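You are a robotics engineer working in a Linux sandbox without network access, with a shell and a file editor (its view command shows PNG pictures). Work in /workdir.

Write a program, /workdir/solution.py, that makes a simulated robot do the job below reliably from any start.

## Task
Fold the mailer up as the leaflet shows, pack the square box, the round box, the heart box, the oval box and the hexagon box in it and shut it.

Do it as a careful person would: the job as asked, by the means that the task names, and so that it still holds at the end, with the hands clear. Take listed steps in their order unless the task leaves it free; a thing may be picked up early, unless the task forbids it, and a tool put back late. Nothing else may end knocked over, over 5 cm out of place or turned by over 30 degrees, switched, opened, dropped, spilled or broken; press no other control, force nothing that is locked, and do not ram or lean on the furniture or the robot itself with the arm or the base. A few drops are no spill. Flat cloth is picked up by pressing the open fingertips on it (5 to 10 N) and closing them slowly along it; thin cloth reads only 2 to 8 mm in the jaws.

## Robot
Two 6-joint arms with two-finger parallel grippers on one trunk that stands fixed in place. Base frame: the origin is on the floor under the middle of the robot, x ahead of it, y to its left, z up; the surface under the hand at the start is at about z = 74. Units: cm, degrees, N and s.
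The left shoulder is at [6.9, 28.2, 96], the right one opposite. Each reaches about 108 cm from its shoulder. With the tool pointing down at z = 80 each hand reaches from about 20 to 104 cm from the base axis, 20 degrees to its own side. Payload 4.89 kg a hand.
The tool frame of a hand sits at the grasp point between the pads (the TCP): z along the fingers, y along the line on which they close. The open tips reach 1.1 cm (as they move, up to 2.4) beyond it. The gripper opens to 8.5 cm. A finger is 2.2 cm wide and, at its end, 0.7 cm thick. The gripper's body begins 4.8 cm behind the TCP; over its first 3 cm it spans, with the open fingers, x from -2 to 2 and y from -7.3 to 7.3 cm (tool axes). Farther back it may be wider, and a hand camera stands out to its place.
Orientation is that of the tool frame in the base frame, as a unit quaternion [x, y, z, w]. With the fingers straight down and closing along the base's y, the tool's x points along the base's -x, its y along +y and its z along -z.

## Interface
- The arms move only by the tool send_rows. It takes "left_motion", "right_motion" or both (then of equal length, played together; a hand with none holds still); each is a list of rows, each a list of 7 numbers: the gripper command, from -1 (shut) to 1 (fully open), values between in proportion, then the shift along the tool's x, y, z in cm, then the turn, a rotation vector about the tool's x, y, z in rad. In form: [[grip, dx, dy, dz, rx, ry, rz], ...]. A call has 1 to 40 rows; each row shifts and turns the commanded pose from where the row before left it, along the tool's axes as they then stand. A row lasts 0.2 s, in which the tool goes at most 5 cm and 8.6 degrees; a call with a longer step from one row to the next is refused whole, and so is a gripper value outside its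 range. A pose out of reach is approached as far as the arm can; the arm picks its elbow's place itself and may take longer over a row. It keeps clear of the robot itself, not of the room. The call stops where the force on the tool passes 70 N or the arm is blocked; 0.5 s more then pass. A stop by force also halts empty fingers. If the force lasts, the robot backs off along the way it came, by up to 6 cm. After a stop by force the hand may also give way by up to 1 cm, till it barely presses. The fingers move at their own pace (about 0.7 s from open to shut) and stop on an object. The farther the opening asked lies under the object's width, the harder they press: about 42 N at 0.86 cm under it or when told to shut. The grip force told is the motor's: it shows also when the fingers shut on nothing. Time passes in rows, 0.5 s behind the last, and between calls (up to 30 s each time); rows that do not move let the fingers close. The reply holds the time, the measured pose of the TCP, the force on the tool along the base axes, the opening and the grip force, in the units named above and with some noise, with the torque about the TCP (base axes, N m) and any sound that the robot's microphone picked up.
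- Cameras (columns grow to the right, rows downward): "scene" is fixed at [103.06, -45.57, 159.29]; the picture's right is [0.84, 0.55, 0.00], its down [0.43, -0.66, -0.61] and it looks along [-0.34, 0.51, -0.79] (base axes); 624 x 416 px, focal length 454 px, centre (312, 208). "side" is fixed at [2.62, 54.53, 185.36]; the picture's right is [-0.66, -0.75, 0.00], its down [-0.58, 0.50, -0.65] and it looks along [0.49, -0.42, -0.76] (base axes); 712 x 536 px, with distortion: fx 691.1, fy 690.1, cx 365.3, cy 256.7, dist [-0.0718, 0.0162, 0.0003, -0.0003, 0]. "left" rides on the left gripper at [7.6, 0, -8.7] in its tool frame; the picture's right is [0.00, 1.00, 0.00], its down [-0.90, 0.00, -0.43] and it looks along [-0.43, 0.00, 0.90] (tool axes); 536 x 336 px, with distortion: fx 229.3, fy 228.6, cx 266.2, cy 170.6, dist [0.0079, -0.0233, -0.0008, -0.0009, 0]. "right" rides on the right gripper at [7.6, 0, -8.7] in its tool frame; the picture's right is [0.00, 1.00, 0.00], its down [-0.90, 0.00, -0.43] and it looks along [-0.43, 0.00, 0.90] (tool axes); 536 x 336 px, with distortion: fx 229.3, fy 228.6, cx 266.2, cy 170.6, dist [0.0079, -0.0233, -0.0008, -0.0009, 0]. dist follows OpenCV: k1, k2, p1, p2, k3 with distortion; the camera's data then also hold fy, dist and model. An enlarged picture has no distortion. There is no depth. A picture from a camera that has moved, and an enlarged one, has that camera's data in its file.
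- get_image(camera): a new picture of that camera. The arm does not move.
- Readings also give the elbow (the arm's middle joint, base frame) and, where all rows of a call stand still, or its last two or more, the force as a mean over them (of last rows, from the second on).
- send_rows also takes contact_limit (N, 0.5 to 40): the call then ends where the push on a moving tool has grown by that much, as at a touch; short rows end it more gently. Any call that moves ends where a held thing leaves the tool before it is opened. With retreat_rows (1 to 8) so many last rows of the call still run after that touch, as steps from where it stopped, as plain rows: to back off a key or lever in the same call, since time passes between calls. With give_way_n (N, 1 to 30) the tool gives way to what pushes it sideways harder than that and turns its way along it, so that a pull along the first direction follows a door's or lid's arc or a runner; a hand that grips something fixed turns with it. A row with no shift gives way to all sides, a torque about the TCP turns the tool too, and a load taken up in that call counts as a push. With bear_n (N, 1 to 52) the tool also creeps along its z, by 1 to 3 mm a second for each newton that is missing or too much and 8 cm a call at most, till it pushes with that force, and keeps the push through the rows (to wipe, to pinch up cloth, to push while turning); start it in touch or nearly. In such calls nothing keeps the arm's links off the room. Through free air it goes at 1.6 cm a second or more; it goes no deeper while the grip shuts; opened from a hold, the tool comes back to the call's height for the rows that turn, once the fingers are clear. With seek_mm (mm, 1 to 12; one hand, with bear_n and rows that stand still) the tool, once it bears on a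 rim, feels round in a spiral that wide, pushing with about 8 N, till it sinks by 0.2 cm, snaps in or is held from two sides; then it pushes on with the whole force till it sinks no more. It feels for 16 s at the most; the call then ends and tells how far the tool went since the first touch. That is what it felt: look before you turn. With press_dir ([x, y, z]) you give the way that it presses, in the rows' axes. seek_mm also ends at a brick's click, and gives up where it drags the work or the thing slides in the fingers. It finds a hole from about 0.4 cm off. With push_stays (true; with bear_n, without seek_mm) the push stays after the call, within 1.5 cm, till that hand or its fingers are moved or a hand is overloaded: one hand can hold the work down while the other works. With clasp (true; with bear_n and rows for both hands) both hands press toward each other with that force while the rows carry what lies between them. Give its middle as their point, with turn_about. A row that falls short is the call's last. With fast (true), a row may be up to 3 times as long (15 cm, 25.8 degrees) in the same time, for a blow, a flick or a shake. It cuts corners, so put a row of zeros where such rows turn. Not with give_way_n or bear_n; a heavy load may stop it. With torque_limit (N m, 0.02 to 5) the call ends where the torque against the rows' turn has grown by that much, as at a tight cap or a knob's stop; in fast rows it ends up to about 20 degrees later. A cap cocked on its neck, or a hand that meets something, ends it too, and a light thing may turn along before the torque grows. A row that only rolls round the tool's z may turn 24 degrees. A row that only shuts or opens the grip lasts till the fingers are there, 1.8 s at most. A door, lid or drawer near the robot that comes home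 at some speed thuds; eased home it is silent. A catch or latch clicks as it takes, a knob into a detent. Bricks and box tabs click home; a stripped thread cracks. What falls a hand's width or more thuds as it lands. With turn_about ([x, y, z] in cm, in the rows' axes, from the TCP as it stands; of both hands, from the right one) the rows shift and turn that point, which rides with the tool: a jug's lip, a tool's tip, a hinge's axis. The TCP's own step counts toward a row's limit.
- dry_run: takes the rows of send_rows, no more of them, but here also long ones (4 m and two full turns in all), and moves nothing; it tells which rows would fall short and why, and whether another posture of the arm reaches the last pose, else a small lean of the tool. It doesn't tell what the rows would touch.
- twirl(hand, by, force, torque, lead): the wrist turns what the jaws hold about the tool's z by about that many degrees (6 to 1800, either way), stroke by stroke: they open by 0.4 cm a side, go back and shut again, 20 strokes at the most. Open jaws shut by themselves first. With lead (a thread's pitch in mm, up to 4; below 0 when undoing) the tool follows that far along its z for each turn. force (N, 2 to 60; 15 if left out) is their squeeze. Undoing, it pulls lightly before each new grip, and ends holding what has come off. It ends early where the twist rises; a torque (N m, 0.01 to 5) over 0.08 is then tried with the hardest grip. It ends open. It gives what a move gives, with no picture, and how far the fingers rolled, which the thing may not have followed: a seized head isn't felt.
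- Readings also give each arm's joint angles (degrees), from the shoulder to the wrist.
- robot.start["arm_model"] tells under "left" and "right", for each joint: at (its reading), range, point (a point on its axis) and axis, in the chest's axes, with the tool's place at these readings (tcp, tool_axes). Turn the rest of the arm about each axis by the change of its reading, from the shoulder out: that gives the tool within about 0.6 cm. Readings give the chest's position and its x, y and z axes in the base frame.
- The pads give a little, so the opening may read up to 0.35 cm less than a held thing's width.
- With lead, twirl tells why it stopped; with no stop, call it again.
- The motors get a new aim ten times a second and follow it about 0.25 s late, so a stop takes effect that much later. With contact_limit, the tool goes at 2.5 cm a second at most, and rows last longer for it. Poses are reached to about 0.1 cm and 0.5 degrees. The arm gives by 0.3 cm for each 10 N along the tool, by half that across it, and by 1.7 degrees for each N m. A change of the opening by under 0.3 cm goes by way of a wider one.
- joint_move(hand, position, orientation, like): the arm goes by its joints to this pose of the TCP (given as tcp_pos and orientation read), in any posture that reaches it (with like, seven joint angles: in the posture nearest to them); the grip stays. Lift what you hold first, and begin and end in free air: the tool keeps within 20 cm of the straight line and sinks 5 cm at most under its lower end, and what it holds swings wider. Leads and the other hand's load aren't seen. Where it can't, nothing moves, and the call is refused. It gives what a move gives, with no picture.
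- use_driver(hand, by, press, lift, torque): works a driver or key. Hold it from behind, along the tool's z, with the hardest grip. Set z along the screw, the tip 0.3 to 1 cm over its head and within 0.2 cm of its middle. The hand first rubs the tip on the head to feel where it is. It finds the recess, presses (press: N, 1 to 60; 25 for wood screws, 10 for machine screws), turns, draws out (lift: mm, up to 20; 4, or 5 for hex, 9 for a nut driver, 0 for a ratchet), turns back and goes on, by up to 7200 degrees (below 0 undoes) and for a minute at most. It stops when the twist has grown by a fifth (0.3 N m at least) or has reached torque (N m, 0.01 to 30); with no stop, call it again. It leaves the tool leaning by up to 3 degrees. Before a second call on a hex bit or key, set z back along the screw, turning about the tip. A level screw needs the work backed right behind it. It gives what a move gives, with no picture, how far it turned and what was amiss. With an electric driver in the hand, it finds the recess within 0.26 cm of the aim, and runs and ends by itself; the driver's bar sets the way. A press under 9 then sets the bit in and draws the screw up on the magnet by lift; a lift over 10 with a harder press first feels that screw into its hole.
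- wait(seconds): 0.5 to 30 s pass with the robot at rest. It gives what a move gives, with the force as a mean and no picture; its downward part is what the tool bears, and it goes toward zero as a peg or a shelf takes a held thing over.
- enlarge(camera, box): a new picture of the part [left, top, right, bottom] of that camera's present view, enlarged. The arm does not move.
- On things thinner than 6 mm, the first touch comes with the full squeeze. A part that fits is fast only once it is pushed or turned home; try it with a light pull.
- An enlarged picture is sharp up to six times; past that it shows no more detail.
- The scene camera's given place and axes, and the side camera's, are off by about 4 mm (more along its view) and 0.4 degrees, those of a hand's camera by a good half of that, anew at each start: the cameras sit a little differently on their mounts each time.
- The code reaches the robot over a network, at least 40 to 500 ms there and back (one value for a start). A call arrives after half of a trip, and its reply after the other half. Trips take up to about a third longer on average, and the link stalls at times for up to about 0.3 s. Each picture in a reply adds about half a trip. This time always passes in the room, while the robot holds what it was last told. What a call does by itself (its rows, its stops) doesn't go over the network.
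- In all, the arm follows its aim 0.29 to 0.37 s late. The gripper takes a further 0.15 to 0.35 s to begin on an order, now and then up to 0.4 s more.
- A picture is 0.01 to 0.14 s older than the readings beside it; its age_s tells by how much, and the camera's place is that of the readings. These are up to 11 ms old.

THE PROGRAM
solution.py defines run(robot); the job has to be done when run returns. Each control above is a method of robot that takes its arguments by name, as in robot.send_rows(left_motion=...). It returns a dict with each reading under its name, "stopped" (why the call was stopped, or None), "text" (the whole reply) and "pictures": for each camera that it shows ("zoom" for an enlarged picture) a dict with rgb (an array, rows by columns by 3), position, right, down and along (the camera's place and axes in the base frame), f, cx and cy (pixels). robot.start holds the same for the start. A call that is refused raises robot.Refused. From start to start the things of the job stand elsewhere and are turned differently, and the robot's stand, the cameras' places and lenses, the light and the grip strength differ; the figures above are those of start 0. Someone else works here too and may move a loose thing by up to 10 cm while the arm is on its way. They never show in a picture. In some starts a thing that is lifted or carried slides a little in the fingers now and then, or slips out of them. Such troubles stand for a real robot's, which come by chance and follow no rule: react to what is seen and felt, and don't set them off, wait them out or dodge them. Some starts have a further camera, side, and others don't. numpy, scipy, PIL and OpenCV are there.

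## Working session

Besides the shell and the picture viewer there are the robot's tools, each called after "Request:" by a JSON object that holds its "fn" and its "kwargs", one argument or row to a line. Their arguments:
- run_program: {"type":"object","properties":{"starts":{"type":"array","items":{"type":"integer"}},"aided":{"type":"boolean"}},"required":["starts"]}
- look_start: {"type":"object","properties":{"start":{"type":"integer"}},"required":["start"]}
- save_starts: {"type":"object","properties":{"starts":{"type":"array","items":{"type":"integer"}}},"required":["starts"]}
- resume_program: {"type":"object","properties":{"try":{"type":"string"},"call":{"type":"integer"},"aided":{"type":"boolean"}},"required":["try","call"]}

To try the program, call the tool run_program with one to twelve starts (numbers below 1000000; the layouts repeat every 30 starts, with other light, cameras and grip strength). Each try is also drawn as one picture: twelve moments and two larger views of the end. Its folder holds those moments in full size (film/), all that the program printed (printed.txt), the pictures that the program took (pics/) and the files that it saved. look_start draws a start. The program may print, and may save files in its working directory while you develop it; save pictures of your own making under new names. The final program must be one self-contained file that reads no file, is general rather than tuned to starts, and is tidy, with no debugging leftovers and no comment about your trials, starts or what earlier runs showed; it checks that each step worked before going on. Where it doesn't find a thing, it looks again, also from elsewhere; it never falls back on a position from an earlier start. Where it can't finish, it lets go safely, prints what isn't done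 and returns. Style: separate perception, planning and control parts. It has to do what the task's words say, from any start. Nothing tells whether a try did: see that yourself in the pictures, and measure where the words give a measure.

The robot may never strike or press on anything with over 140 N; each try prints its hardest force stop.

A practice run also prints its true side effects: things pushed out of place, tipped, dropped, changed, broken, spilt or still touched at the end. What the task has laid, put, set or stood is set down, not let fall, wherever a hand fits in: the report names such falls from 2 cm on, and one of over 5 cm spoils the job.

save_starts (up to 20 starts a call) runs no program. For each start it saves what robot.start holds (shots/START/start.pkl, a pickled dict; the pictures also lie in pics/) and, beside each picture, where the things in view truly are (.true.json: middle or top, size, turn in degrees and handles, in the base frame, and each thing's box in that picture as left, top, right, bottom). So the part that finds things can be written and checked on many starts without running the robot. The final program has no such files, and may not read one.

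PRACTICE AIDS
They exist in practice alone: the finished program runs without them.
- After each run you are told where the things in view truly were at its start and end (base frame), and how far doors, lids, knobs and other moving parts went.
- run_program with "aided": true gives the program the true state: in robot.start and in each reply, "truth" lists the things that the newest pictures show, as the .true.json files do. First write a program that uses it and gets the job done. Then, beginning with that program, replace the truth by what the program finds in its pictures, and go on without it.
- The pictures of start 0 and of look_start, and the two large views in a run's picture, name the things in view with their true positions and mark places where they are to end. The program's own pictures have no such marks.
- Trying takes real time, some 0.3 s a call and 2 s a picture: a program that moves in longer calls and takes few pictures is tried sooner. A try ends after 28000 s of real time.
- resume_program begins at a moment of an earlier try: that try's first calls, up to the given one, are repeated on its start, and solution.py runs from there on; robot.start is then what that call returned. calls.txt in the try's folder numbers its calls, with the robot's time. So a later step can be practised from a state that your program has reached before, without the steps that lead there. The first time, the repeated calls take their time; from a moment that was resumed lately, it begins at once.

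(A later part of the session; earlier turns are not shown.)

View /workdir/pics/leaf.png

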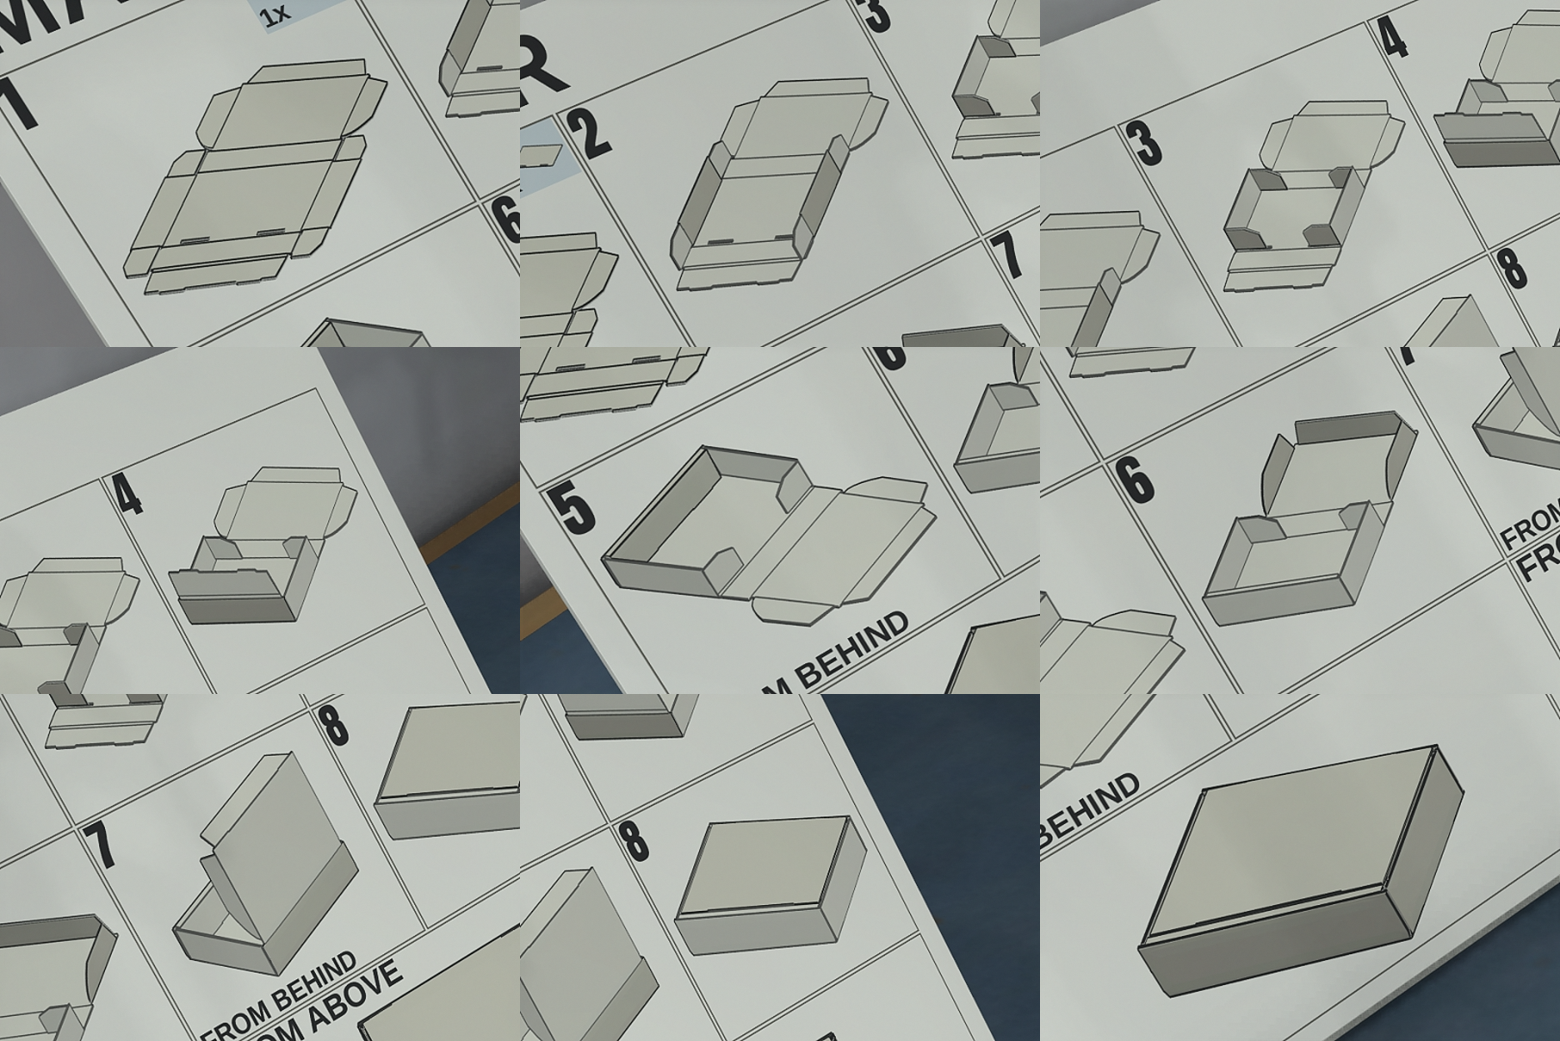

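Request:
{"fn": "run_program", "kwargs": {
  "starts": [20,21,22,23,24,25,26,27,28,29]
}}

```text
start 20: the program ran to its end; ended at 922 s after 367 calls; force stops 0; side effects: none; picture: runs/070_start20/film.png
truly, at the start (base frame, cm): mailer middle [75.3, 3.0, 74.1], turned -6.0 degrees; square box middle [65.0, -21.1, 75.5], turned 81.0 degrees; mailer inside top [75.3, 3.2, 74.3], turned -6.0 degrees; round box middle [84.0, 39.8, 75.5], turned -138.0 degrees; heart box middle [75.1, -23.9, 75.3], turned 112.0 degrees; oval box middle [67.6, 47.6, 75.4], turned 99.0 degrees; hexagon box middle [84.8, -29.1, 75.5], turned 17.0 degrees; mailer left front ear middle [63.1, -5.1, 74.1], turned to -0.0 degrees (shut 90.0, open 0.0); mailer left lid wing middle [67.1, 22.2, 74.1], turned to 0.0 degrees (shut 90.0, open 0.0); mailer inner wall middle [73.7, -10.9, 74.1], turned to 0.0 degrees (shut 90.0, open 0.0); mailer lid middle [77.3, 20.8, 74.1], turned to 0.0 degrees (shut 90.0, open 0.0); mailer lid flap middle [78.2, 29.0, 74.1], turned to 0.0 degrees (shut 90.0, open 0.0); mailer wall top middle [74.0, -8.5, 74.1], turned to -0.0 degrees (shut 90.0, open 0.0); mailer left back ear middle [65.2, 13.4, 74.1], turned to 0.0 degrees (shut 90.0, open 0.0); mailer front wall middle [74.3, -6.2, 74.1], turned to -0.0 degrees (shut 90.0, open 0.0); mailer back wall middle [76.3, 12.2, 74.1], turned to -0.0 degrees (shut 90.0, open 0.0)
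truly, at the end (base frame, cm): mailer middle [68.8, -9.0, 74.1], turned 0.0 degrees; square box middle [74.4, -11.4, 75.8], turned 90.0 degrees; mailer inside top [68.8, -8.8, 74.3], turned 0.0 degrees; round box middle [63.4, -11.3, 75.8], turned -150.0 degrees; heart box middle [69.6, -4.8, 75.6], turned -137.0 degrees; oval box middle [69.0, -11.5, 75.7], turned 0.0 degrees; mailer wall top middle [68.8, -15.8, 78.2], turned to 93.6 degrees (shut 90.0, open 0.0); mailer left front ear middle [62.2, -15.8, 76.2], turned to 89.5 degrees (shut 90.0, open 0.0); mailer front wall middle [68.8, -16.2, 76.2], turned to 89.3 degrees (shut 90.0, open 0.0); mailer inner wall middle [68.8, -15.4, 76.2], turned to 85.4 degrees (shut 90.0, open 0.0); mailer lid flap middle [68.8, -15.0, 76.3], turned to 85.3 degrees (shut 90.0, open 0.0); mailer right front ear middle [75.3, -15.8, 76.1], turned to 89.5 degrees (shut 90.0, open 0.0); mailer left side middle [59.6, -9.0, 76.2], turned to 89.5 degrees (shut 90.0, open 0.0); mailer lid middle [68.8, -8.3, 78.1], turned to 94.2 degrees (shut 90.0, open 0.0); mailer left lid wing middle [60.2, -8.5, 76.6], turned to 94.8 degrees (shut 90.0, open 0.0); mailer right lid wing middle [77.3, -8.5, 76.6], turned to 98.1 degrees (shut 90.0, open 0.0)
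truly, parts that move: mailer left front ear turns from 90 (shut) to 0 (open) degrees: -0 at the start, -55.4 to 139.4 on the way, 89.5 at the end; mailer left lid wing turns from 90 (shut) to 0 (open) degrees: 0 at the start, -0.4 to 164.4 on the way, 94.8 at the end; mailer inner wall turns from 90 (shut) to 0 (open) degrees: 0 at the start, -0.1 to 108.4 on the way, 85.4 at the end; mailer lid turns from 90 (shut) to 0 (open) degrees: 0 at the start, -20.6 to 94.2 on the way, 94.2 at the end; mailer lid flap turns from 90 (shut) to 0 (open) degrees: 0 at the start, -0.1 to 136.7 on the way, 85.3 at the end; mailer wall top turns from 90 (shut) to 0 (open) degrees: -0 at the start, -0 to 97.4 on the way, 93.6 at the end; mailer left back ear turns from 90 (shut) to 0 (open) degrees: 0 at the start, -55.3 to 139.7 on the way, 84.8 at the end; mailer front wall turns from 90 (shut) to 0 (open) degrees: -0 at the start, -0 to 90.2 on the way, 89.3 at the end

start 21: the program ran to its end; ended at 1153 s after 447 calls; force stops 0; side effects: none; picture: runs/070_start21/film.png
truly, at the start (base frame, cm): mailer middle [75.5, -1.4, 74.1], turned -3.0 degrees; square box middle [65.3, -30.4, 75.5], turned 103.0 degrees; mailer inside top [75.5, -1.3, 74.3], turned -3.0 degrees; round box middle [81.4, 35.3, 75.5], turned -136.0 degrees; heart box middle [91.6, -33.0, 75.3], turned 35.0 degrees; oval box middle [88.4, 29.0, 75.4], turned -81.0 degrees; hexagon box middle [80.6, -23.4, 75.5], turned -75.0 degrees; mailer left lid wing middle [66.1, 17.2, 74.1], turned to 0.0 degrees (shut 90.0, open 0.0); mailer left front ear middle [63.8, -10.3, 74.1], turned to -0.0 degrees (shut 90.0, open 0.0); mailer left back ear middle [64.7, 8.2, 74.1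], turned to 0.0 degrees (shut 90.0, open 0.0); mailer inner wall middle [74.8, -15.4, 74.1], turned to 0.0 degrees (shut 90.0, open 0.0); mailer lid flap middle [76.7, 24.7, 74.1], turned to 0.0 degrees (shut 90.0, open 0.0); mailer wall top middle [74.9, -13.0, 74.1], turned to -0.0 degrees (shut 90.0, open 0.0); mailer lid middle [76.3, 16.5, 74.1], turned to 0.0 degrees (shut 90.0, open 0.0); mailer front wall middle [75.0, -10.7, 74.1], turned to -0.0 degrees (shut 90.0, open 0.0); mailer left side middle [64.2, -0.9, 74.1], turned to 0.0 degrees (shut 90.0, open 0.0)
truly, at the end (base frame, cm): mailer middle [70.3, -11.4, 74.1], turned -9.0 degrees; mailer inside top [70.3, -11.2, 74.3], turned -9.0 degrees; round box middle [64.4, -12.7, 75.8], turned -147.0 degrees; heart box middle [72.8, -8.1, 75.6], turned 128.0 degrees; oval box middle [69.8, -13.9, 75.7], turned -8.0 degrees; hexagon box middle [65.7, -7.5, 75.8], turned 23.0 degrees; mailer wall top middle [69.2, -18.2, 78.2], turned to 92.6 degrees (shut 90.0, open 0.0); mailer front wall middle [69.2, -18.5, 76.2], turned to 89.3 degrees (shut 90.0, open 0.0); mailer inner wall middle [69.3, -17.8, 76.2], turned to 86.4 degrees (shut 90.0, open 0.0); mailer lid flap middle [69.4, -17.3, 76.2], turned to 84.8 degrees (shut 90.0, open 0.0); mailer right front ear middle [75.7, -19.1, 76.2], turned to 89.5 degrees (shut 90.0, open 0.0); mailer lid middle [70.4, -10.7, 78.1], turned to 94.6 degrees (shut 90.0, open 0.0); mailer left side middle [61.2, -10.0, 76.2], turned to 90.9 degrees (shut 90.0, open 0.0); mailer left lid wing middle [61.7, -9.6, 76.5], turned to 90.5 degrees (shut 90.0, open 0.0); mailer right side middle [79.3, -12.7, 76.2], turned to 90.8 degrees (shut 90.0, open 0.0); mailer right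 lid wing middle [78.9, -12.2, 76.5], turned to 90.5 degrees (shut 90.0, open 0.0)
truly, parts that move: mailer left lid wing turns from 90 (shut) to 0 (open) degrees: 0 at the start, -0.2 to 163 on the way, 90.5 at the end; mailer left front ear turns from 90 (shut) to 0 (open) degrees: -0 at the start, -50.9 to 139.9 on the way, 89.5 at the end; mailer left back ear turns from 90 (shut) to 0 (open) degrees: 0 at the start, -50.8 to 140.8 on the way, 89.4 at the end; mailer inner wall turns from 90 (shut) to 0 (open) degrees: 0 at the start, -0.2 to 108.8 on the way, 86.4 at the end; mailer lid flap turns from 90 (shut) to 0 (open) degrees: 0 at the start, 0 to 134.4 on the way, 84.8 at the end; mailer wall top turns from 90 (shut) to 0 (open) degrees: -0 at the start, -0 to 97.5 on the way, 92.6 at the end; mailer lid turns from 90 (shut) to 0 (open) degrees: 0 at the start, -24.5 to 94.6 on the way, 94.6 at the end; mailer front wall turns from 90 (shut) to 0 (open) degrees: -0 at the start, -0.1 to 90.6 on the way, 89.3 at the end
pack the hexagon box: the hexagon box is not in the jaws
shut the lid: the lid jams
shut the lid: the lid jams
shut the lid: the lid jams

start 22: the program ran to its end; ended at 993 s after 399 calls; force stops 0; side effects: none; picture: runs/070_start22/film.png
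truly, at the start (base frame, cm): mailer middle [77.4, 1.3, 74.1], turned 5.0 degrees; square box middle [80.3, -21.0, 75.5], turned 37.0 degrees; mailer inside top [77.4, 1.5, 74.3], turned 5.0 degrees; round box middle [89.8, 33.0, 75.5], turned 50.0 degrees; heart box middle [65.4, -24.5, 75.3], turned 162.0 degrees; oval box middle [64.7, 33.8, 75.4], turned 1.0 degrees; hexagon box middle [90.6, -30.0, 75.5], turned 0.0 degrees; mailer left lid wing middle [65.5, 18.4, 74.1], turned to 0.0 degrees (shut 90.0, open 0.0); mailer left back ear middle [65.4, 9.4, 74.1], turned to 0.0 degrees (shut 90.0, open 0.0); mailer lid flap middle [75.0, 27.4, 74.1], turned to 0.0 degrees (shut 90.0, open 0.0); mailer lid middle [75.7, 19.1, 74.1], turned to 0.0 degrees (shut 90.0, open 0.0); mailer inner wall middle [78.7, -12.6, 74.1], turned to 0.0 degrees (shut 90.0, open 0.0); mailer left front ear middle [67.1, -9.1, 74.1], turned to -0.0 degrees (shut 90.0, open 0.0); mailer wall top middle [78.5, -10.3, 74.1], turned to -0.0 degrees (shut 90.0, open 0.0); mailer back wall middle [76.6, 10.5, 74.1], turned to -0.0 degrees (shut 90.0, open 0.0); mailer front wall middle [78.3, -7.9, 74.1], turned to -0.0 degrees (shut 90.0, open 0.0)
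truly, at the end (base frame, cm): mailer middle [68.9, -9.2, 74.1], turned 0.0 degrees; square box middle [74.2, -11.4, 75.8], turned 1.0 degrees; mailer inside top [68.9, -9.0, 74.3], turned 0.0 degrees; round box middle [63.2, -11.6, 75.8], turned 54.0 degrees; heart box middle [69.6, -5.1, 75.6], turned -135.0 degrees; oval box middle [68.9, -11.9, 75.7], turned 0.0 degrees; hexagon box middle [64.0, -6.3, 75.8], turned 91.0 degrees; mailer wall top middle [68.9, -16.1, 78.2], turned to 93.8 degrees (shut 90.0, open 0.0); mailer left front ear middle [62.3, -16.1, 76.2], turned to 89.5 degrees (shut 90.0, open 0.0); mailer front wall middle [68.9, -16.4, 76.2], turned to 89.3 degrees (shut 90.0, open 0.0); mailer lid flap middle [68.9, -15.2, 76.7], turned to 86.5 degrees (shut 90.0, open 0.0); mailer inner wall middle [68.9, -15.7, 76.2], turned to 85.2 degrees (shut 90.0, open 0.0); mailer right front ear middle [75.4, -16.0, 76.1], turned to 89.5 degrees (shut 90.0, open 0.0); mailer lid middle [68.9, -8.5, 78.3], turned to 92.8 degrees (shut 90.0, open 0.0); mailer left side middle [59.7, -9.3, 76.2], turned to 89.7 degrees (shut 90.0, open 0.0); mailer left lid wing middle [60.3, -8.8, 76.7], turned to 94.1 degrees (shut 90.0, open 0.0)
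truly, parts that move: mailer left lid wing turns from 90 (shut) to 0 (open) degrees: 0 at the start, -0.2 to 166.8 on the way, 94.1 at the end; mailer left back ear turns from 90 (shut) to 0 (open) degrees: 0 at the start, -43.7 to 136.9 on the way, 84.5 at the end; mailer lid flap turns from 90 (shut) to 0 (open) degrees: 0 at the start, 0 to 139.1 on the way, 86.5 at the end; mailer lid turns from 90 (shut) to 0 (open) degrees: 0 at the start, -24.6 to 92.8 on the way, 92.8 at the end; mailer inner wall turns from 90 (shut) to 0 (open) degrees: 0 at the start, -0.2 to 108.9 on the way, 85.2 at the end; mailer left front ear turns from 90 (shut) to 0 (open) degrees: -0 at the start, -43.7 to 142.8 on the way, 89.5 at the end; mailer wall top turns from 90 (shut) to 0 (open) degrees: -0 at the start, -0 to 97.8 on the way, 93.8 at the end; mailer back wall turns from 90 (shut) to 0 (open) degrees: -0 at the start, -0.2 to 90.6 on the way, 86.9 at the end
pack the round box: stopped in row 11 (left hand): the held thing left the tool; the commanded pose is now the measured one

start 23: the program ran to its end; ended at 936 s after 385 calls; force stops 0; side effects: none; picture: runs/070_start23/film.png
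truly, at the start (base frame, cm): mailer middle [82.7, 4.2, 74.1], turned -166.0 degrees; square box middle [76.0, -27.4, 75.5], turned 45.0 degrees; mailer inside top [82.8, 4.0, 74.3], turned -166.0 degrees; round box middle [71.5, 33.2, 75.5], turned 41.0 degrees; heart box middle [77.2, -36.5, 75.3], turned 13.0 degrees; oval box middle [90.6, 41.5, 75.4], turned 124.0 degrees; hexagon box middle [90.8, -32.0, 75.5], turned -104.0 degrees; mailer inner wall middle [79.5, 17.8, 74.1], turned to 0.0 degrees (shut 90.0, open 0.0); mailer wall top middle [80.0, 15.5, 74.1], turned to -0.0 degrees (shut 90.0, open 0.0); mailer front wall middle [80.6, 13.2, 74.1], turned to -0.0 degrees (shut 90.0, open 0.0); mailer right front ear middle [69.6, 10.7, 74.1], turned to -0.0 degrees (shut 90.0, open 0.0); mailer left front ear middle [91.4, 16.0, 74.1], turned to -0.0 degrees (shut 90.0, open 0.0); mailer right side middle [71.8, 1.6, 74.1], turned to 0.0 degrees (shut 90.0, open 0.0); mailer right lid wing middle [77.0, -15.9, 74.1], turned to 0.0 degrees (shut 90.0, open 0.0); mailer left side middle [93.6, 6.8, 74.1], turned to 0.0 degrees (shut 90.0, open 0.0); mailer right back ear middle [74.0, -7.3, 74.1], turned to 0.0 degrees (shut 90.0, open 0.0)
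truly, at the end (base frame, cm): mailer middle [74.1, 9.1, 74.1], turned -178.0 degrees; mailer inside top [74.1, 9.0, 74.3], turned -178.0 degrees; round box middle [68.5, 11.4, 75.8], turned 36.0 degrees; oval box middle [73.9, 11.9, 75.7], turned -179.0 degrees; mailer right front ear middle [67.3, 15.8, 76.2], turned to 89.5 degrees (shut 90.0, open 0.0); mailer wall top middle [73.9, 16.0, 78.3], turned to 90.4 degrees (shut 90.0, open 0.0); mailer front wall middle [73.9, 16.3, 76.2], turned to 89.3 degrees (shut 90.0, open 0.0); mailer lid flap middle [73.9, 15.2, 76.8], turned to 86.7 degrees (shut 90.0, open 0.0); mailer inner wall middle [73.9, 15.6, 76.2], turned to 88.6 degrees (shut 90.0, open 0.0); mailer left front ear middle [80.5, 16.2, 76.2], turned to 89.5 degrees (shut 90.0, open 0.0); mailer right side middle [64.9, 8.9, 76.2], turned to 89.4 degrees (shut 90.0, open 0.0); mailer right lid wing middle [65.6, 8.4, 76.8], turned to 95.9 degrees (shut 90.0, open 0.0); mailer lid middle [74.1, 8.4, 78.3], turned to 92.5 degrees (shut 90.0, open 0.0)
truly, parts that move: mailer inner wall turns from 90 (shut) to 0 (open) degrees: 0 at the start, -0.2 to 108.6 on the way, 88.6 at the end; mailer wall top turns from 90 (shut) to 0 (open) degrees: -0 at the start, -0 to 96.4 on the way, 90.4 at the end; mailer front wall turns from 90 (shut) to 0 (open) degrees: -0 at the start, -0 to 90.4 on the way, 89.3 at the end; mailer right front ear turns from 90 (shut) to 0 (open) degrees: -0 at the start, -42.3 to 142.1 on the way, 89.5 at the end; mailer left front ear turns from 90 (shut) to 0 (open) degrees: -0 at the start, -29.8 to 136.6 on the way, 89.5 at the end; mailer right side turns from 90 (shut) to 0 (open) degrees: 0 at the start, -0.4 to 149.8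 on the way, 89.4 at the end; mailer right lid wing turns from 90 (shut) to 0 (open) degrees: 0 at the start, 0 to 166.3 on the way, 95.9 at the end; mailer left side turns from 90 (shut) to 0 (open) degrees: 0 at the start, 0 to 146.9 on the way, 89.4 at the end
pack the hexagon box: the hexagon box is not in the jaws

start 24: the program ran to its end; ended at 858 s after 346 calls; force stops 0; side effects: none; picture: runs/070_start24/film.png
truly, at the start (base frame, cm): mailer middle [80.0, 9.6, 74.1], turned 157.0 degrees; square box middle [97.1, -14.5, 75.5], turned 110.0 degrees; mailer inside top [79.9, 9.4, 74.3], turned 157.0 degrees; round box middle [79.1, 32.6, 75.5], turned 23.0 degrees; heart box middle [77.0, -26.5, 75.3], turned -147.0 degrees; oval box middle [104.9, 28.9, 75.4], turned 7.0 degrees; hexagon box middle [99.3, -31.4, 75.5], turned 15.0 degrees; mailer lid flap middle [69.6, -14.4, 74.1], turned to 0.0 degrees (shut 90.0, open 0.0); mailer right lid wing middle [63.4, -3.0, 74.1], turned to 0.0 degrees (shut 90.0, open 0.0); mailer lid middle [72.9, -6.8, 74.1], turned to -0.0 degrees (shut 90.0, open 0.0); mailer left lid wing middle [82.2, -11.2, 74.1], turned to 0.0 degrees (shut 90.0, open 0.0); mailer right back ear middle [66.1, 5.6, 74.1], turned to 0.0 degrees (shut 90.0, open 0.0); mailer back wall middle [76.3, 1.1, 74.1], turned to -0.0 degrees (shut 90.0, open 0.0); mailer left back ear middle [86.6, -3.2, 74.1], turned to 0.0 degrees (shut 90.0, open 0.0); mailer right side middle [69.7, 14.1, 74.1], turned to 0.0 degrees (shut 90.0, open 0.0); mailer right front ear middle [73.5, 22.7, 74.1], turned to -0.0 degrees (shut 90.0, open 0.0)
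truly, at the end (base frame, cm): mailer middle [74.0, 9.0, 74.1], turned -179.0 degrees; square box middle [79.3, 11.3, 75.8], turned 90.0 degrees; mailer inside top [74.0, 8.9, 74.3], turned -179.0 degrees; round box middle [68.4, 11.3, 75.8], turned 21.0 degrees; heart box middle [74.7, 5.4, 75.6], turned -43.0 degrees; oval box middle [73.8, 11.7, 75.7], turned 0.0 degrees; hexagon box middle [69.2, 6.2, 75.8], turned 91.0 degrees; mailer right front ear middle [67.3, 15.8, 76.2], turned to 89.5 degrees (shut 90.0, open 0.0); mailer wall top middle [73.9, 15.9, 78.2], turned to 92.6 degrees (shut 90.0, open 0.0); mailer front wall middle [73.9, 16.2, 76.2], turned to 89.3 degrees (shut 90.0, open 0.0); mailer inner wall middle [73.9, 15.5, 76.2], turned to 86.4 degrees (shut 90.0, open 0.0); mailer lid flap middle [73.9, 15.0, 76.6], turned to 86.2 degrees (shut 90.0, open 0.0); mailer left front ear middle [80.5, 15.9, 76.2], turned to 89.5 degrees (shut 90.0, open 0.0); mailer right side middle [64.8, 8.9, 76.2], turned to 89.5 degrees (shut 90.0, open 0.0); mailer right lid wing middle [65.4, 8.5, 76.7], turned to 95.4 degrees (shut 90.0, open 0.0); mailer lid middle [74.0, 8.3, 78.2], turned to 93.1 degrees (shut 90.0, open 0.0)
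truly, parts that move: mailer lid flap turns from 90 (shut) to 0 (open) degrees: 0 at the start, -0.1 to 135.6 on the way, 86.2 at the end; mailer right lid wing turns from 90 (shut) to 0 (open) degrees: 0 at the start, 0 to 165.9 on the way, 95.4 at the end; mailer lid turns from 90 (shut) to 0 (open) degrees: -0 at the start, -16 to 93.1 on the way, 93.1 at the end; mailer left lid wing turns from 90 (shut) to 0 (open) degrees: 0 at the start, 0 to 159.4 on the way, 95 at the end; mailer right back ear turns from 90 (shut) to 0 (open) degrees: 0 at the start, -64.1 to 139.4 on the way, 84.3 at the end; mailer back wall turns from 90 (shut) to 0 (open) degrees: -0 at the start, -0.2 to 90.6 on the way, 86.9 at the end; mailer left back ear turns from 90 (shut) to 0 (open) degrees: 0 at the start, -58.9 to 140.9 on the way, 84.7 at the end; mailer right side turns from 90 (shut) to 0 (open) degrees: 0 at the start, -0.4 to 156 on the way, 89.5 at the end

start 25: the program ran to its end; ended at 1136 s after 439 calls; force stops 0; side effects: none; picture: runs/070_start25/film.png
truly, at the start (base frame, cm): mailer middle [80.0, -6.1, 74.1], turned -3.0 degrees; square box middle [66.7, -25.0, 75.5], turned -102.0 degrees; mailer inside top [80.0, -5.9, 74.3], turned -3.0 degrees; round box middle [95.2, 22.6, 75.5], turned -13.0 degrees; heart box middle [95.0, -28.7, 75.3], turned 52.0 degrees; oval box middle [78.6, 31.9, 75.4], turned -107.0 degrees; hexagon box middle [80.1, -29.8, 75.5], turned 24.0 degrees; mailer left front ear middle [68.3, -14.9, 74.1], turned to -0.0 degrees (shut 90.0, open 0.0); mailer inner wall middle [79.3, -20.0, 74.1], turned to 0.0 degrees (shut 90.0, open 0.0); mailer wall top middle [79.4, -17.7, 74.1], turned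 to -0.0 degrees (shut 90.0, open 0.0); mailer front wall middle [79.5, -15.3, 74.1], turned to -0.0 degrees (shut 90.0, open 0.0); mailer left lid wing middle [70.6, 12.6, 74.1], turned to 0.0 degrees (shut 90.0, open 0.0); mailer left back ear middle [69.2, 3.6, 74.1], turned to 0.0 degrees (shut 90.0, open 0.0); mailer left side middle [68.8, -5.6, 74.1], turned to 0.0 degrees (shut 90.0, open 0.0); mailer lid middle [80.8, 11.8, 74.1], turned to 0.0 degrees (shut 90.0, open 0.0); mailer lid flap middle [81.2, 20.1, 74.1], turned to 0.0 degrees (shut 90.0, open 0.0)
truly, at the end (base frame, cm): mailer middle [69.1, -8.9, 74.1], turned 0.0 degrees; square box middle [74.5, -11.1, 75.8], turned -90.0 degrees; mailer inside top [69.1, -8.7, 74.3], turned 0.0 degrees; round box middle [63.5, -11.1, 75.8], turned -5.0 degrees; heart box middle [70.0, -5.3, 75.6], turned -137.0 degrees; oval box middle [69.3, -11.6, 75.7], turned 179.0 degrees; hexagon box middle [64.5, -5.9, 75.8], turned 89.0 degrees; mailer wall top middle [69.1, -15.8, 78.2], turned to 93.8 degrees (shut 90.0, open 0.0); mailer left front ear middle [62.5, -15.7, 76.2], turned to 89.5 degrees (shut 90.0, open 0.0); mailer front wall middle [69.1, -16.1, 76.2], turned to 89.3 degrees (shut 90.0, open 0.0); mailer inner wall middle [69.1, -15.4, 76.2], turned to 85.2 degrees (shut 90.0, open 0.0); mailer lid flap middle [69.1, -14.9, 76.6], turned to 86.1 degrees (shut 90.0, open 0.0); mailer right front ear middle [75.6, -15.8, 76.2], turned to 89.5 degrees (shut 90.0, open 0.0); mailer lid middle [69.1, -8.2, 78.2], turned to 93.3 degrees (shut 90.0, open 0.0); mailer left side middle [60.0, -8.8, 76.2], turned to 89.7 degrees (shut 90.0, open 0.0); mailer left lid wing middle [60.6, -8.4, 76.7],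 turned to 94.4 degrees (shut 90.0, open 0.0)
truly, parts that move: mailer left front ear turns from 90 (shut) to 0 (open) degrees: -0 at the start, -42.8 to 140.2 on the way, 89.5 at the end; mailer inner wall turns from 90 (shut) to 0 (open) degrees: 0 at the start, -0.2 to 109.2 on the way, 85.2 at the end; mailer wall top turns from 90 (shut) to 0 (open) degrees: -0 at the start, -0 to 97.5 on the way, 93.8 at the end; mailer front wall turns from 90 (shut) to 0 (open) degrees: -0 at the start, -0 to 90.6 on the way, 89.3 at the end; mailer left lid wing turns from 90 (shut) to 0 (open) degrees: 0 at the start, 0 to 166.4 on the way, 94.4 at the end; mailer left back ear turns from 90 (shut) to 0 (open) degrees: 0 at the start, -42.8 to 140 on the way, 84.7 at the end; mailer left side turns from 90 (shut) to 0 (open) degrees: 0 at the start, -1.2 to 149.9 on the way, 89.7 at the end; mailer lid turns from 90 (shut) to 0 (open) degrees: 0 at the start, -22.9 to 93.3 on the way, 93.3 at the end
raise the sides: the square box is not in the jaws
pack the round box: stopped in row 4 (left hand): the held thing left the tool; the commanded pose is now the measured one
pack the heart box: stopped in row 14 (right hand): the held thing left the tool; the commanded pose is now the measured one

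start 26: the program ran to its end; ended at 957 s after 388 calls; force stops 0; side effects: none; picture: runs/070_start26/film.png
truly, at the start (base frame, cm): mailer middle [76.3, -12.7, 74.1], turned -20.0 degrees; square box middle [71.3, -33.0, 75.5], turned 9.0 degrees; mailer inside top [76.4, -12.6, 74.3], turned -20.0 degrees; round box middle [79.2, 21.2, 75.5], turned 47.0 degrees; heart box middle [82.2, -34.9, 75.3], turned 22.0 degrees; oval box middle [95.3, 22.0, 75.4], turned 152.0 degrees; hexagon box middle [92.4, -30.9, 75.5], turned 54.0 degrees; mailer inner wall middle [71.6, -25.9, 74.1], turned to 0.0 degrees (shut 90.0, open 0.0); mailer wall top middle [72.4, -23.7, 74.1], turned to -0.0 degrees (shut 90.0, open 0.0); mailer front wall middle [73.2, -21.4, 74.1], turned to -0.0 degrees (shut 90.0, open 0.0); mailer left front ear middle [62.6, -17.8, 74.1], turned to -0.0 degrees (shut 90.0, open 0.0); mailer left lid wing middle [72.8, 7.9, 74.1], turned to 0.0 degrees (shut 90.0, open 0.0); mailer right front ear middle [83.7, -25.3, 74.1], turned to -0.0 degrees (shut 90.0, open 0.0); mailer left back ear middle [68.9, -0.3, 74.1], turned to 0.0 degrees (shut 90.0, open 0.0); mailer lid flap middle [85.1, 12.0, 74.1], turned to 0.0 degrees (shut 90.0, open 0.0); mailer lid middle [82.3, 4.2, 74.1], turned to 0.0 degrees (shut 90.0, open 0.0)
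truly, at the end (base frame, cm): mailer middle [69.0, -9.4, 74.1], turned -1.0 degrees; square box middle [74.4, -12.1, 75.8], turned -2.0 degrees; mailer inside top [69.0, -9.3, 74.3], turned -1.0 degrees; round box middle [63.7, -11.7, 75.8], turned 48.0 degrees; heart box middle [71.4, -6.0, 75.6], turned 134.0 degrees; oval box middle [69.1, -12.1, 75.7], turned 179.0 degrees; hexagon box middle [64.5, -6.5, 75.8], turned 148.0 degrees; mailer wall top middle [68.8, -16.3, 78.2], turned to 92.4 degrees (shut 90.0, open 0.0); mailer left front ear middle [62.2, -16.1, 76.2], turned to 89.5 degrees (shut 90.0, open 0.0); mailer front wall middle [68.8, -16.6, 76.2], turned to 89.3 degrees (shut 90.0, open 0.0); mailer inner wall middle [68.8, -15.9, 76.2], turned to 86.6 degrees (shut 90.0, open 0.0); mailer lid flap middle [68.8, -15.5, 76.7], turned to 86.5 degrees (shut 90.0, open 0.0); mailer right front ear middle [75.4, -16.4, 76.2], turned to 89.5 degrees (shut 90.0, open 0.0); mailer lid middle [69.0, -8.7, 78.3], turned to 92.8 degrees (shut 90.0, open 0.0); mailer left side middle [59.8, -9.2, 76.2], turned to 89.6 degrees (shut 90.0, open 0.0); mailer left lid wing middle [60.4, -8.8, 76.7], turned to 94.4 degrees (shut 90.0, open 0.0)
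truly, parts that move: mailer inner wall turns from 90 (shut) to 0 (open) degrees: 0 at the start, -0.3 to 119.7 on the way, 86.6 at the end; mailer wall top turns from 90 (shut) to 0 (open) degrees: -0 at the start, -0 to 95.6 on the way, 92.4 at the end; mailer front wall turns from 90 (shut) to 0 (open) degrees: -0 at the start, -0.1 to 90.6 on the way, 89.3 at the end; mailer left front ear turns from 90 (shut) to 0 (open) degrees: -0 at the start, -37.6 to 141.1 on the way, 89.5 at the end; mailer left lid wing turns from 90 (shut) to 0 (open) degrees: 0 at the start, 0 to 165.9 on the way, 94.4 at the end; mailer right front ear turns from 90 (shut) to 0 (open) degrees: -0 at the start, -37.2 to 139.7 on the way, 89.5 at the end; mailer left back ear turns from 90 (shut) to 0 (open) degrees: 0 at the start, -37.6 to 141.1 on the way, 83.2 at the end; mailer lid flap turns from 90 (shut) to 0 (open) degrees: 0 at the start, -0.1 to 134.2 on the way, 86.5 at the end

start 27: the program ran to its end; ended at 944 s after 343 calls; force stops 0; side effects: none; picture: runs/070_start27/film.png
truly, at the start (base frame, cm): mailer middle [81.1, -6.4, 74.1], turned 0.0 degrees; square box middle [73.6, -33.3, 75.5], turned 23.0 degrees; mailer inside top [81.1, -6.2, 74.3], turned 0.0 degrees; round box middle [92.9, 29.2, 75.5], turned -178.0 degrees; heart box middle [85.3, -40.7, 75.3], turned 73.0 degrees; oval box middle [67.3, 27.4, 75.4], turned -159.0 degrees; hexagon box middle [91.7, -29.5, 75.5], turned -127.0 degrees; mailer left front ear middle [70.0, -15.8, 74.1], turned to -0.0 degrees (shut 90.0, open 0.0); mailer left side middle [69.9, -6.4, 74.1], turned to 0.0 degrees (shut 90.0, open 0.0); mailer left lid wing middle [70.8, 11.8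, 74.1], turned to 0.0 degrees (shut 90.0, open 0.0); mailer inner wall middle [81.2, -20.3, 74.1], turned to 0.0 degrees (shut 90.0, open 0.0); mailer wall top middle [81.2, -18.0, 74.1], turned to -0.0 degrees (shut 90.0, open 0.0); mailer front wall middle [81.2, -15.6, 74.1], turned to -0.0 degrees (shut 90.0, open 0.0); mailer left back ear middle [69.9, 2.7, 74.1], turned to 0.0 degrees (shut 90.0, open 0.0); mailer lid flap middle [81.0, 19.8, 74.1], turned to 0.0 degrees (shut 90.0, open 0.0); mailer lid middle [81.1, 11.5, 74.1], turned to 0.0 degrees (shut 90.0, open 0.0)
truly, at the end (base frame, cm): mailer middle [68.7, -9.7, 74.1], turned -2.0 degrees; square box middle [74.0, -12.4, 75.8], turned -2.0 degrees; mailer inside top [68.7, -9.5, 74.3], turned -2.0 degrees; round box middle [63.1, -11.9, 75.8], turned -180.0 degrees; heart box middle [70.7, -6.1, 75.6], turned 136.0 degrees; hexagon box middle [63.7, -6.6, 75.8], turned -31.0 degrees; mailer wall top middle [68.5, -16.5, 78.2], turned to 94.0 degrees (shut 90.0, open 0.0); mailer left front ear middle [61.9, -16.3, 76.2], turned to 89.5 degrees (shut 90.0, open 0.0); mailer front wall middle [68.5, -16.9, 76.2], turned to 89.3 degrees (shut 90.0, open 0.0); mailer lid flap middle [68.5, -15.7, 77.2], turned to 88.0 degrees (shut 90.0, open 0.0); mailer inner wall middle [68.5, -16.1, 76.2], turned to 85.0 degrees (shut 90.0, open 0.0); mailer right front ear middle [75.1, -16.7, 76.2], turned to 89.5 degrees (shut 90.0, open 0.0); mailer lid middle [68.7, -8.9, 78.6], turned to 90.6 degrees (shut 90.0, open 0.0); mailer left lid wing middle [60.1, -9.0, 77.0], turned to 95.0 degrees (shut 90.0, open 0.0); mailer left side middle [59.5, -9.4, 76.2], turned to 89.7 degrees (shut 90.0, open 0.0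); mailer right lid wing middle [77.1, -9.5, 77.1], turned to 99.4 degrees (shut 90.0, open 0.0)
truly, parts that move: mailer left front ear turns from 90 (shut) to 0 (open) degrees: -0 at the start, -56.9 to 142.4 on the way, 89.5 at the end; mailer left side turns from 90 (shut) to 0 (open) degrees: 0 at the start, -2.1 to 153.8 on the way, 89.7 at the end; mailer left lid wing turns from 90 (shut) to 0 (open) degrees: 0 at the start, 0 to 172 on the way, 95 at the end; mailer inner wall turns from 90 (shut) to 0 (open) degrees: 0 at the start, -0.2 to 108.1 on the way, 85 at the end; mailer wall top turns from 90 (shut) to 0 (open) degrees: -0 at the start, -0 to 97.4 on the way, 94 at the end; mailer front wall turns from 90 (shut) to 0 (open) degrees: -0 at the start, -0 to 90.7 on the way, 89.3 at the end; mailer left back ear turns from 90 (shut) to 0 (open) degrees: 0 at the start, -56.9 to 141 on the way, 85.2 at the end; mailer lid flap turns from 90 (shut) to 0 (open) degrees: 0 at the start, -0.1 to 142.2 on the way, 88 at the end

start 28: the program ran to its end; ended at 954 s after 351 calls; force stops 0; side effects: none; picture: runs/070_start28/film.png
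truly, at the start (base frame, cm): mailer middle [76.3, -9.1, 74.1], turned -3.0 degrees; square box middle [94.3, -28.0, 75.5], turned 176.0 degrees; mailer inside top [76.3, -9.0, 74.3], turned -3.0 degrees; round box middle [74.5, 26.4, 75.5], turned -62.0 degrees; heart box middle [66.6, -35.6, 75.3], turned -25.0 degrees; oval box middle [85.4, 27.7, 75.4], turned -170.0 degrees; hexagon box middle [75.6, -40.0, 75.5], turned -43.0 degrees; mailer left lid wing middle [67.0, 9.6, 74.1], turned to 0.0 degrees (shut 90.0, open 0.0); mailer inner wall middle [75.5, -23.1, 74.1], turned to 0.0 degrees (shut 90.0, open 0.0); mailer wall top middle [75.6, -20.7, 74.1], turned to -0.0 degrees (shut 90.0, open 0.0); mailer front wall middle [75.8, -18.3, 74.1], turned to -0.0 degrees (shut 90.0, open 0.0); mailer left back ear middle [65.6, 0.6, 74.1], turned to 0.0 degrees (shut 90.0, open 0.0); mailer left front ear middle [64.6, -17.9, 74.1], turned to -0.0 degrees (shut 90.0, open 0.0); mailer lid flap middle [77.7, 17.0, 74.1], turned to 0.0 degrees (shut 90.0, open 0.0); mailer lid middle [77.2, 8.8, 74.1], turned to 0.0 degrees (shut 90.0, open 0.0); mailer right front ear middle [86.9, -19.1, 74.1], turned to -0.0 degrees (shut 90.0, open 0.0)
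truly, at the end (base frame, cm): mailer middle [68.7, -10.2, 74.1], turned -2.0 degrees; mailer inside top [68.7, -10.0, 74.3], turned -2.0 degrees; round box middle [63.1, -12.4, 75.8], turned -69.0 degrees; heart box middle [70.6, -7.7, 75.6], turned 39.0 degrees; oval box middle [68.6, -12.9, 75.7], turned 179.0 degrees; hexagon box middle [63.9, -7.2, 75.8], turned 28.0 degrees; mailer wall top middle [68.5, -17.0, 78.3], turned to 89.3 degrees (shut 90.0, open 0.0); mailer lid flap middle [68.5, -16.2, 78.2], turned to 89.7 degrees (shut 90.0, open 0.0); mailer left front ear middle [61.9, -16.8, 76.2], turned to 89.5 degrees (shut 90.0, open 0.0); mailer front wall middle [68.5, -17.4, 76.2], turned to 89.3 degrees (shut 90.0, open 0.0); mailer inner wall middle [68.5, -16.6, 76.2], turned to 89.7 degrees (shut 90.0, open 0.0); mailer right front ear middle [75.1, -17.3, 76.2], turned to 89.5 degrees (shut 90.0, open 0.0); mailer lid middle [68.8, -9.4, 79.0], turned to 87.0 degrees (shut 90.0, open 0.0); mailer left lid wing middle [60.2, -9.5, 77.5], turned to 94.3 degrees (shut 90.0, open 0.0); mailer left side middle [59.6, -9.8, 76.2], turned to 89.4 degrees (shut 90.0, open 0.0); mailer right lid wing middle [77.2, -10.1, 77.5], turned to 99.4 degrees (shut 90.0, open 0.0)
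truly, parts that move: mailer left lid wing turns from 90 (shut) to 0 (open) degrees: 0 at the start, 0 to 169.4 on the way, 94.3 at the end; mailer inner wall turns from 90 (shut) to 0 (open) degrees: 0 at the start, -0.2 to 123.2 on the way, 89.7 at the end; mailer wall top turns from 90 (shut) to 0 (open) degrees: -0 at the start, -0 to 95.5 on the way, 89.3 at the end; mailer front wall turns from 90 (shut) to 0 (open) degrees: -0 at the start, -0.1 to 90.7 on the way, 89.3 at the end; mailer left back ear turns from 90 (shut) to 0 (open) degrees: 0 at the start, -48.8 to 140.6 on the way, 84.3 at the end; mailer left front ear turns from 90 (shut) to 0 (open) degrees: -0 at the start, -48.8 to 139.5 on the way, 89.5 at the end; mailer lid flap turns from 90 (shut) to 0 (open) degrees: 0 at the start, 0 to 143.7 on the way, 89.7 at the end; mailer lid turns from 90 (shut) to 0 (open) degrees: 0 at the start, -22.1 to 92.3 on the way, 87 at the end

start 29: the program ran to its end; ended at 1034 s after 411 calls; force stops 0; side effects: none; picture: runs/070_start29/film.png
truly, at the start (base frame, cm): mailer middle [83.6, 0.7, 74.1], turned 3.0 degrees; square box middle [74.9, -22.3, 75.5], turned -126.0 degrees; mailer inside top [83.6, 0.9, 74.3], turned 3.0 degrees; round box middle [88.3, 36.7, 75.5], turned -89.0 degrees; heart box middle [90.7, -29.6, 75.3], turned -87.0 degrees; oval box middle [72.0, 35.1, 75.4], turned -30.0 degrees; hexagon box middle [89.6, -19.3, 75.5], turned 37.0 degrees; mailer left lid wing middle [72.4, 18.3, 74.1], turned to 0.0 degrees (shut 90.0, open 0.0); mailer lid flap middle [82.2, 26.9, 74.1], turned to 0.0 degrees (shut 90.0, open 0.0); mailer lid middle [82.6, 18.6, 74.1], turned to 0.0 degrees (shut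 90.0, open 0.0); mailer left back ear middle [71.9, 9.2, 74.1], turned to 0.0 degrees (shut 90.0, open 0.0); mailer back wall middle [83.1, 9.9, 74.1], turned to -0.0 degrees (shut 90.0, open 0.0); mailer left front ear middle [72.9, -9.3, 74.1], turned to -0.0 degrees (shut 90.0, open 0.0); mailer right lid wing middle [92.8, 19.4, 74.1], turned to 0.0 degrees (shut 90.0, open 0.0); mailer left side middle [72.4, 0.1, 74.1], turned to 0.0 degrees (shut 90.0, open 0.0)
truly, at the end (base frame, cm): mailer middle [74.0, -9.0, 74.1], turned 0.0 degrees; square box middle [79.3, -11.5, 75.8], turned 179.0 degrees; mailer inside top [74.0, -8.9, 74.3], turned 0.0 degrees; round box middle [68.4, -11.2, 75.8], turned -92.0 degrees; heart box middle [76.2, -6.8, 75.6], turned 43.0 degrees; oval box middle [74.2, -11.7, 75.7], turned 0.0 degrees; hexagon box middle [69.3, -6.0, 75.8], turned 150.0 degrees; mailer left front ear middle [67.4, -15.9, 76.2], turned to 89.5 degrees (shut 90.0, open 0.0); mailer wall top middle [74.0, -15.9, 78.2], turned to 92.6 degrees (shut 90.0, open 0.0); mailer front wall middle [74.0, -16.2, 76.2], turned to 89.3 degrees (shut 90.0, open 0.0); mailer inner wall middle [74.0, -15.5, 76.2], turned to 86.4 degrees (shut 90.0, open 0.0); mailer lid flap middle [74.0, -15.1, 76.7], turned to 86.4 degrees (shut 90.0, open 0.0); mailer right front ear middle [80.6, -15.9, 76.2], turned to 89.5 degrees (shut 90.0, open 0.0); mailer left side middle [64.8, -9.0, 76.2], turned to 89.4 degrees (shut 90.0, open 0.0); mailer left lid wing middle [65.4, -8.6, 76.7], turned to 93.4 degrees (shut 90.0, open 0.0); mailer lid middle [74.0, -8.3, 78.3], turned to 92.9 degrees (shut 90.0, open 0.0)
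truly, parts that move: mailer left lid wing turns from 90 (shut) to 0 (open) degrees: 0 at the start, 0 to 166.2 on the way, 93.4 at the end; mailer lid flap turns from 90 (shut) to 0 (open) degrees: 0 at the start, 0 to 136.4 on the way, 86.4 at the end; mailer lid turns from 90 (shut) to 0 (open) degrees: 0 at the start, -22.5 to 92.9 on the way, 92.9 at the end; mailer left back ear turns from 90 (shut) to 0 (open) degrees: 0 at the start, -57.5 to 138.6 on the way, 84.5 at the end; mailer back wall turns from 90 (shut) to 0 (open) degrees: -0 at the start, -0.2 to 90.6 on the way, 86.9 at the end; mailer left front ear turns from 90 (shut) to 0 (open) degrees: -0 at the start, -57.5 to 139.9 on the way, 89.5 at the end; mailer right lid wing turns from 90 (shut) to 0 (open) degrees: 0 at the start, 0 to 163.8 on the way, 97.4 at the end; mailer left side turns from 90 (shut) to 0 (open) degrees: 0 at the start, -0.5 to 154 on the way, 89.4 at the end
pack the square box: stopped in row 11 (right hand): the held thing left the tool; the commanded pose is now the measured one
```

```bash
cd /workdir && ls runs/070_start21 runs/070_start21/pics | tail -40; tail -110 runs/070_start21/calls.txt | tr '\n' ';' | cut -c1-4000
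```

```text
340_right.json
340_right.png
351_right.json
351_right.png
352_left.json
352_left.png
355_right.json
355_right.png
357_right.json
357_right.png
359_right.json
359_right.png
361_right.json
361_right.png
369_right.json
369_right.png
374_right.json
374_right.png
382_left.json
382_left.png
397_right.json
397_right.png
398_left.json
398_left.png
427_right.json
427_right.png
428_left.json
428_left.png
450_right.json
450_right.png
451_left.json
451_left.png
473_right.json
473_right.png
474_left.json
474_left.png
501_right.json
501_right.png
502_left.json
502_left.png
338 872.1 s send_rows;339 874.6 s send_rows;340 877.2 s send_rows;341 878.8 s send_rows;342 881.8 s send_rows;343 884.6 s send_rows;344 888.3 s send_rows;345 892.2 s send_rows;346 892.6 s get_image;347 893.1 s get_image;348 899.6 s send_rows;349 900.9 s send_rows;350 902.8 s send_rows;351 904.3 s send_rows;352 905.9 s send_rows;353 907.4 s send_rows;354 909.7 s send_rows;355 911.0 s send_rows;356 912.4 s send_rows;357 913.9 s send_rows;358 915.6 s send_rows;359 918.1 s send_rows;360 920.3 s send_rows;361 928.6 s send_rows;362 930.3 s send_rows;363 932.0 s send_rows;364 933.4 s send_rows;365 935.1 s send_rows;366 936.8 s send_rows;367 938.5 s send_rows;368 940.1 s send_rows;369 941.6 s send_rows;370 948.2 s send_rows;371 949.7 s send_rows;372 952.0 s send_rows;373 954.8 s send_rows;374 955.1 s get_image;375 955.6 s get_image;376 960.9 s send_rows;377 962.3 s send_rows;378 963.6 s send_rows;379 965.1 s send_rows;380 966.9 s send_rows;381 969.4 s send_rows;382 971.5 s send_rows;383 979.9 s send_rows;384 981.7 s send_rows;385 983.4 s send_rows;386 984.8 s send_rows;387 986.5 s send_rows;388 988.2 s send_rows;389 990.0 s send_rows;390 991.5 s send_rows;391 993.1 s send_rows;392 999.6 s send_rows;393 1001.1 s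 send_rows;394 1003.5 s send_rows;395 1006.2 s send_rows;396 1006.5 s get_image;397 1007.0 s get_image;398 1012.4 s send_rows;399 1013.7 s send_rows;400 1015.1 s send_rows;401 1016.6 s send_rows;402 1018.4 s send_rows;403 1020.9 s send_rows;404 1023.0 s send_rows;405 1031.4 s send_rows;406 1033.1 s send_rows;407 1034.8 s send_rows;408 1036.2 s send_rows;409 1037.9 s send_rows;410 1039.6 s send_rows;411 1041.4 s send_rows;412 1042.9 s send_rows;413 1044.4 s send_rows;414 1050.9 s send_rows;415 1052.5 s send_rows;416 1054.8 s send_rows;417 1057.5 s send_rows;418 1057.8 s get_image;419 1058.3 s get_image;420 1063.6 s send_rows;421 1064.9 s send_rows;422 1066.3 s send_rows;423 1067.8 s send_rows;424 1069.6 s send_rows;425 1072.1 s send_rows;426 1074.2 s send_rows;427 1082.7 s send_rows;428 1084.5 s send_rows;429 1086.2 s send_rows;430 1087.5 s send_rows;431 1089.2 s send_rows;432 1091.0 s send_rows;433 1092.7 s send_rows;434 1094.3 s send_rows;435 1095.8 s send_rows;436 1098.3 s send_rows;437 1099.8 s send_rows;438 1101.4 s send_rows;439 1102.9 s send_rows;440 1104.6 s send_rows;441 1135.4 s wait;442 1138.8 s send_rows;443 1141.9 s send_rows;444 1144.6 s send_rows;445 1144.9 s get_image;446 1145.5 s get_image;447 1152.4 s send_rows;
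```

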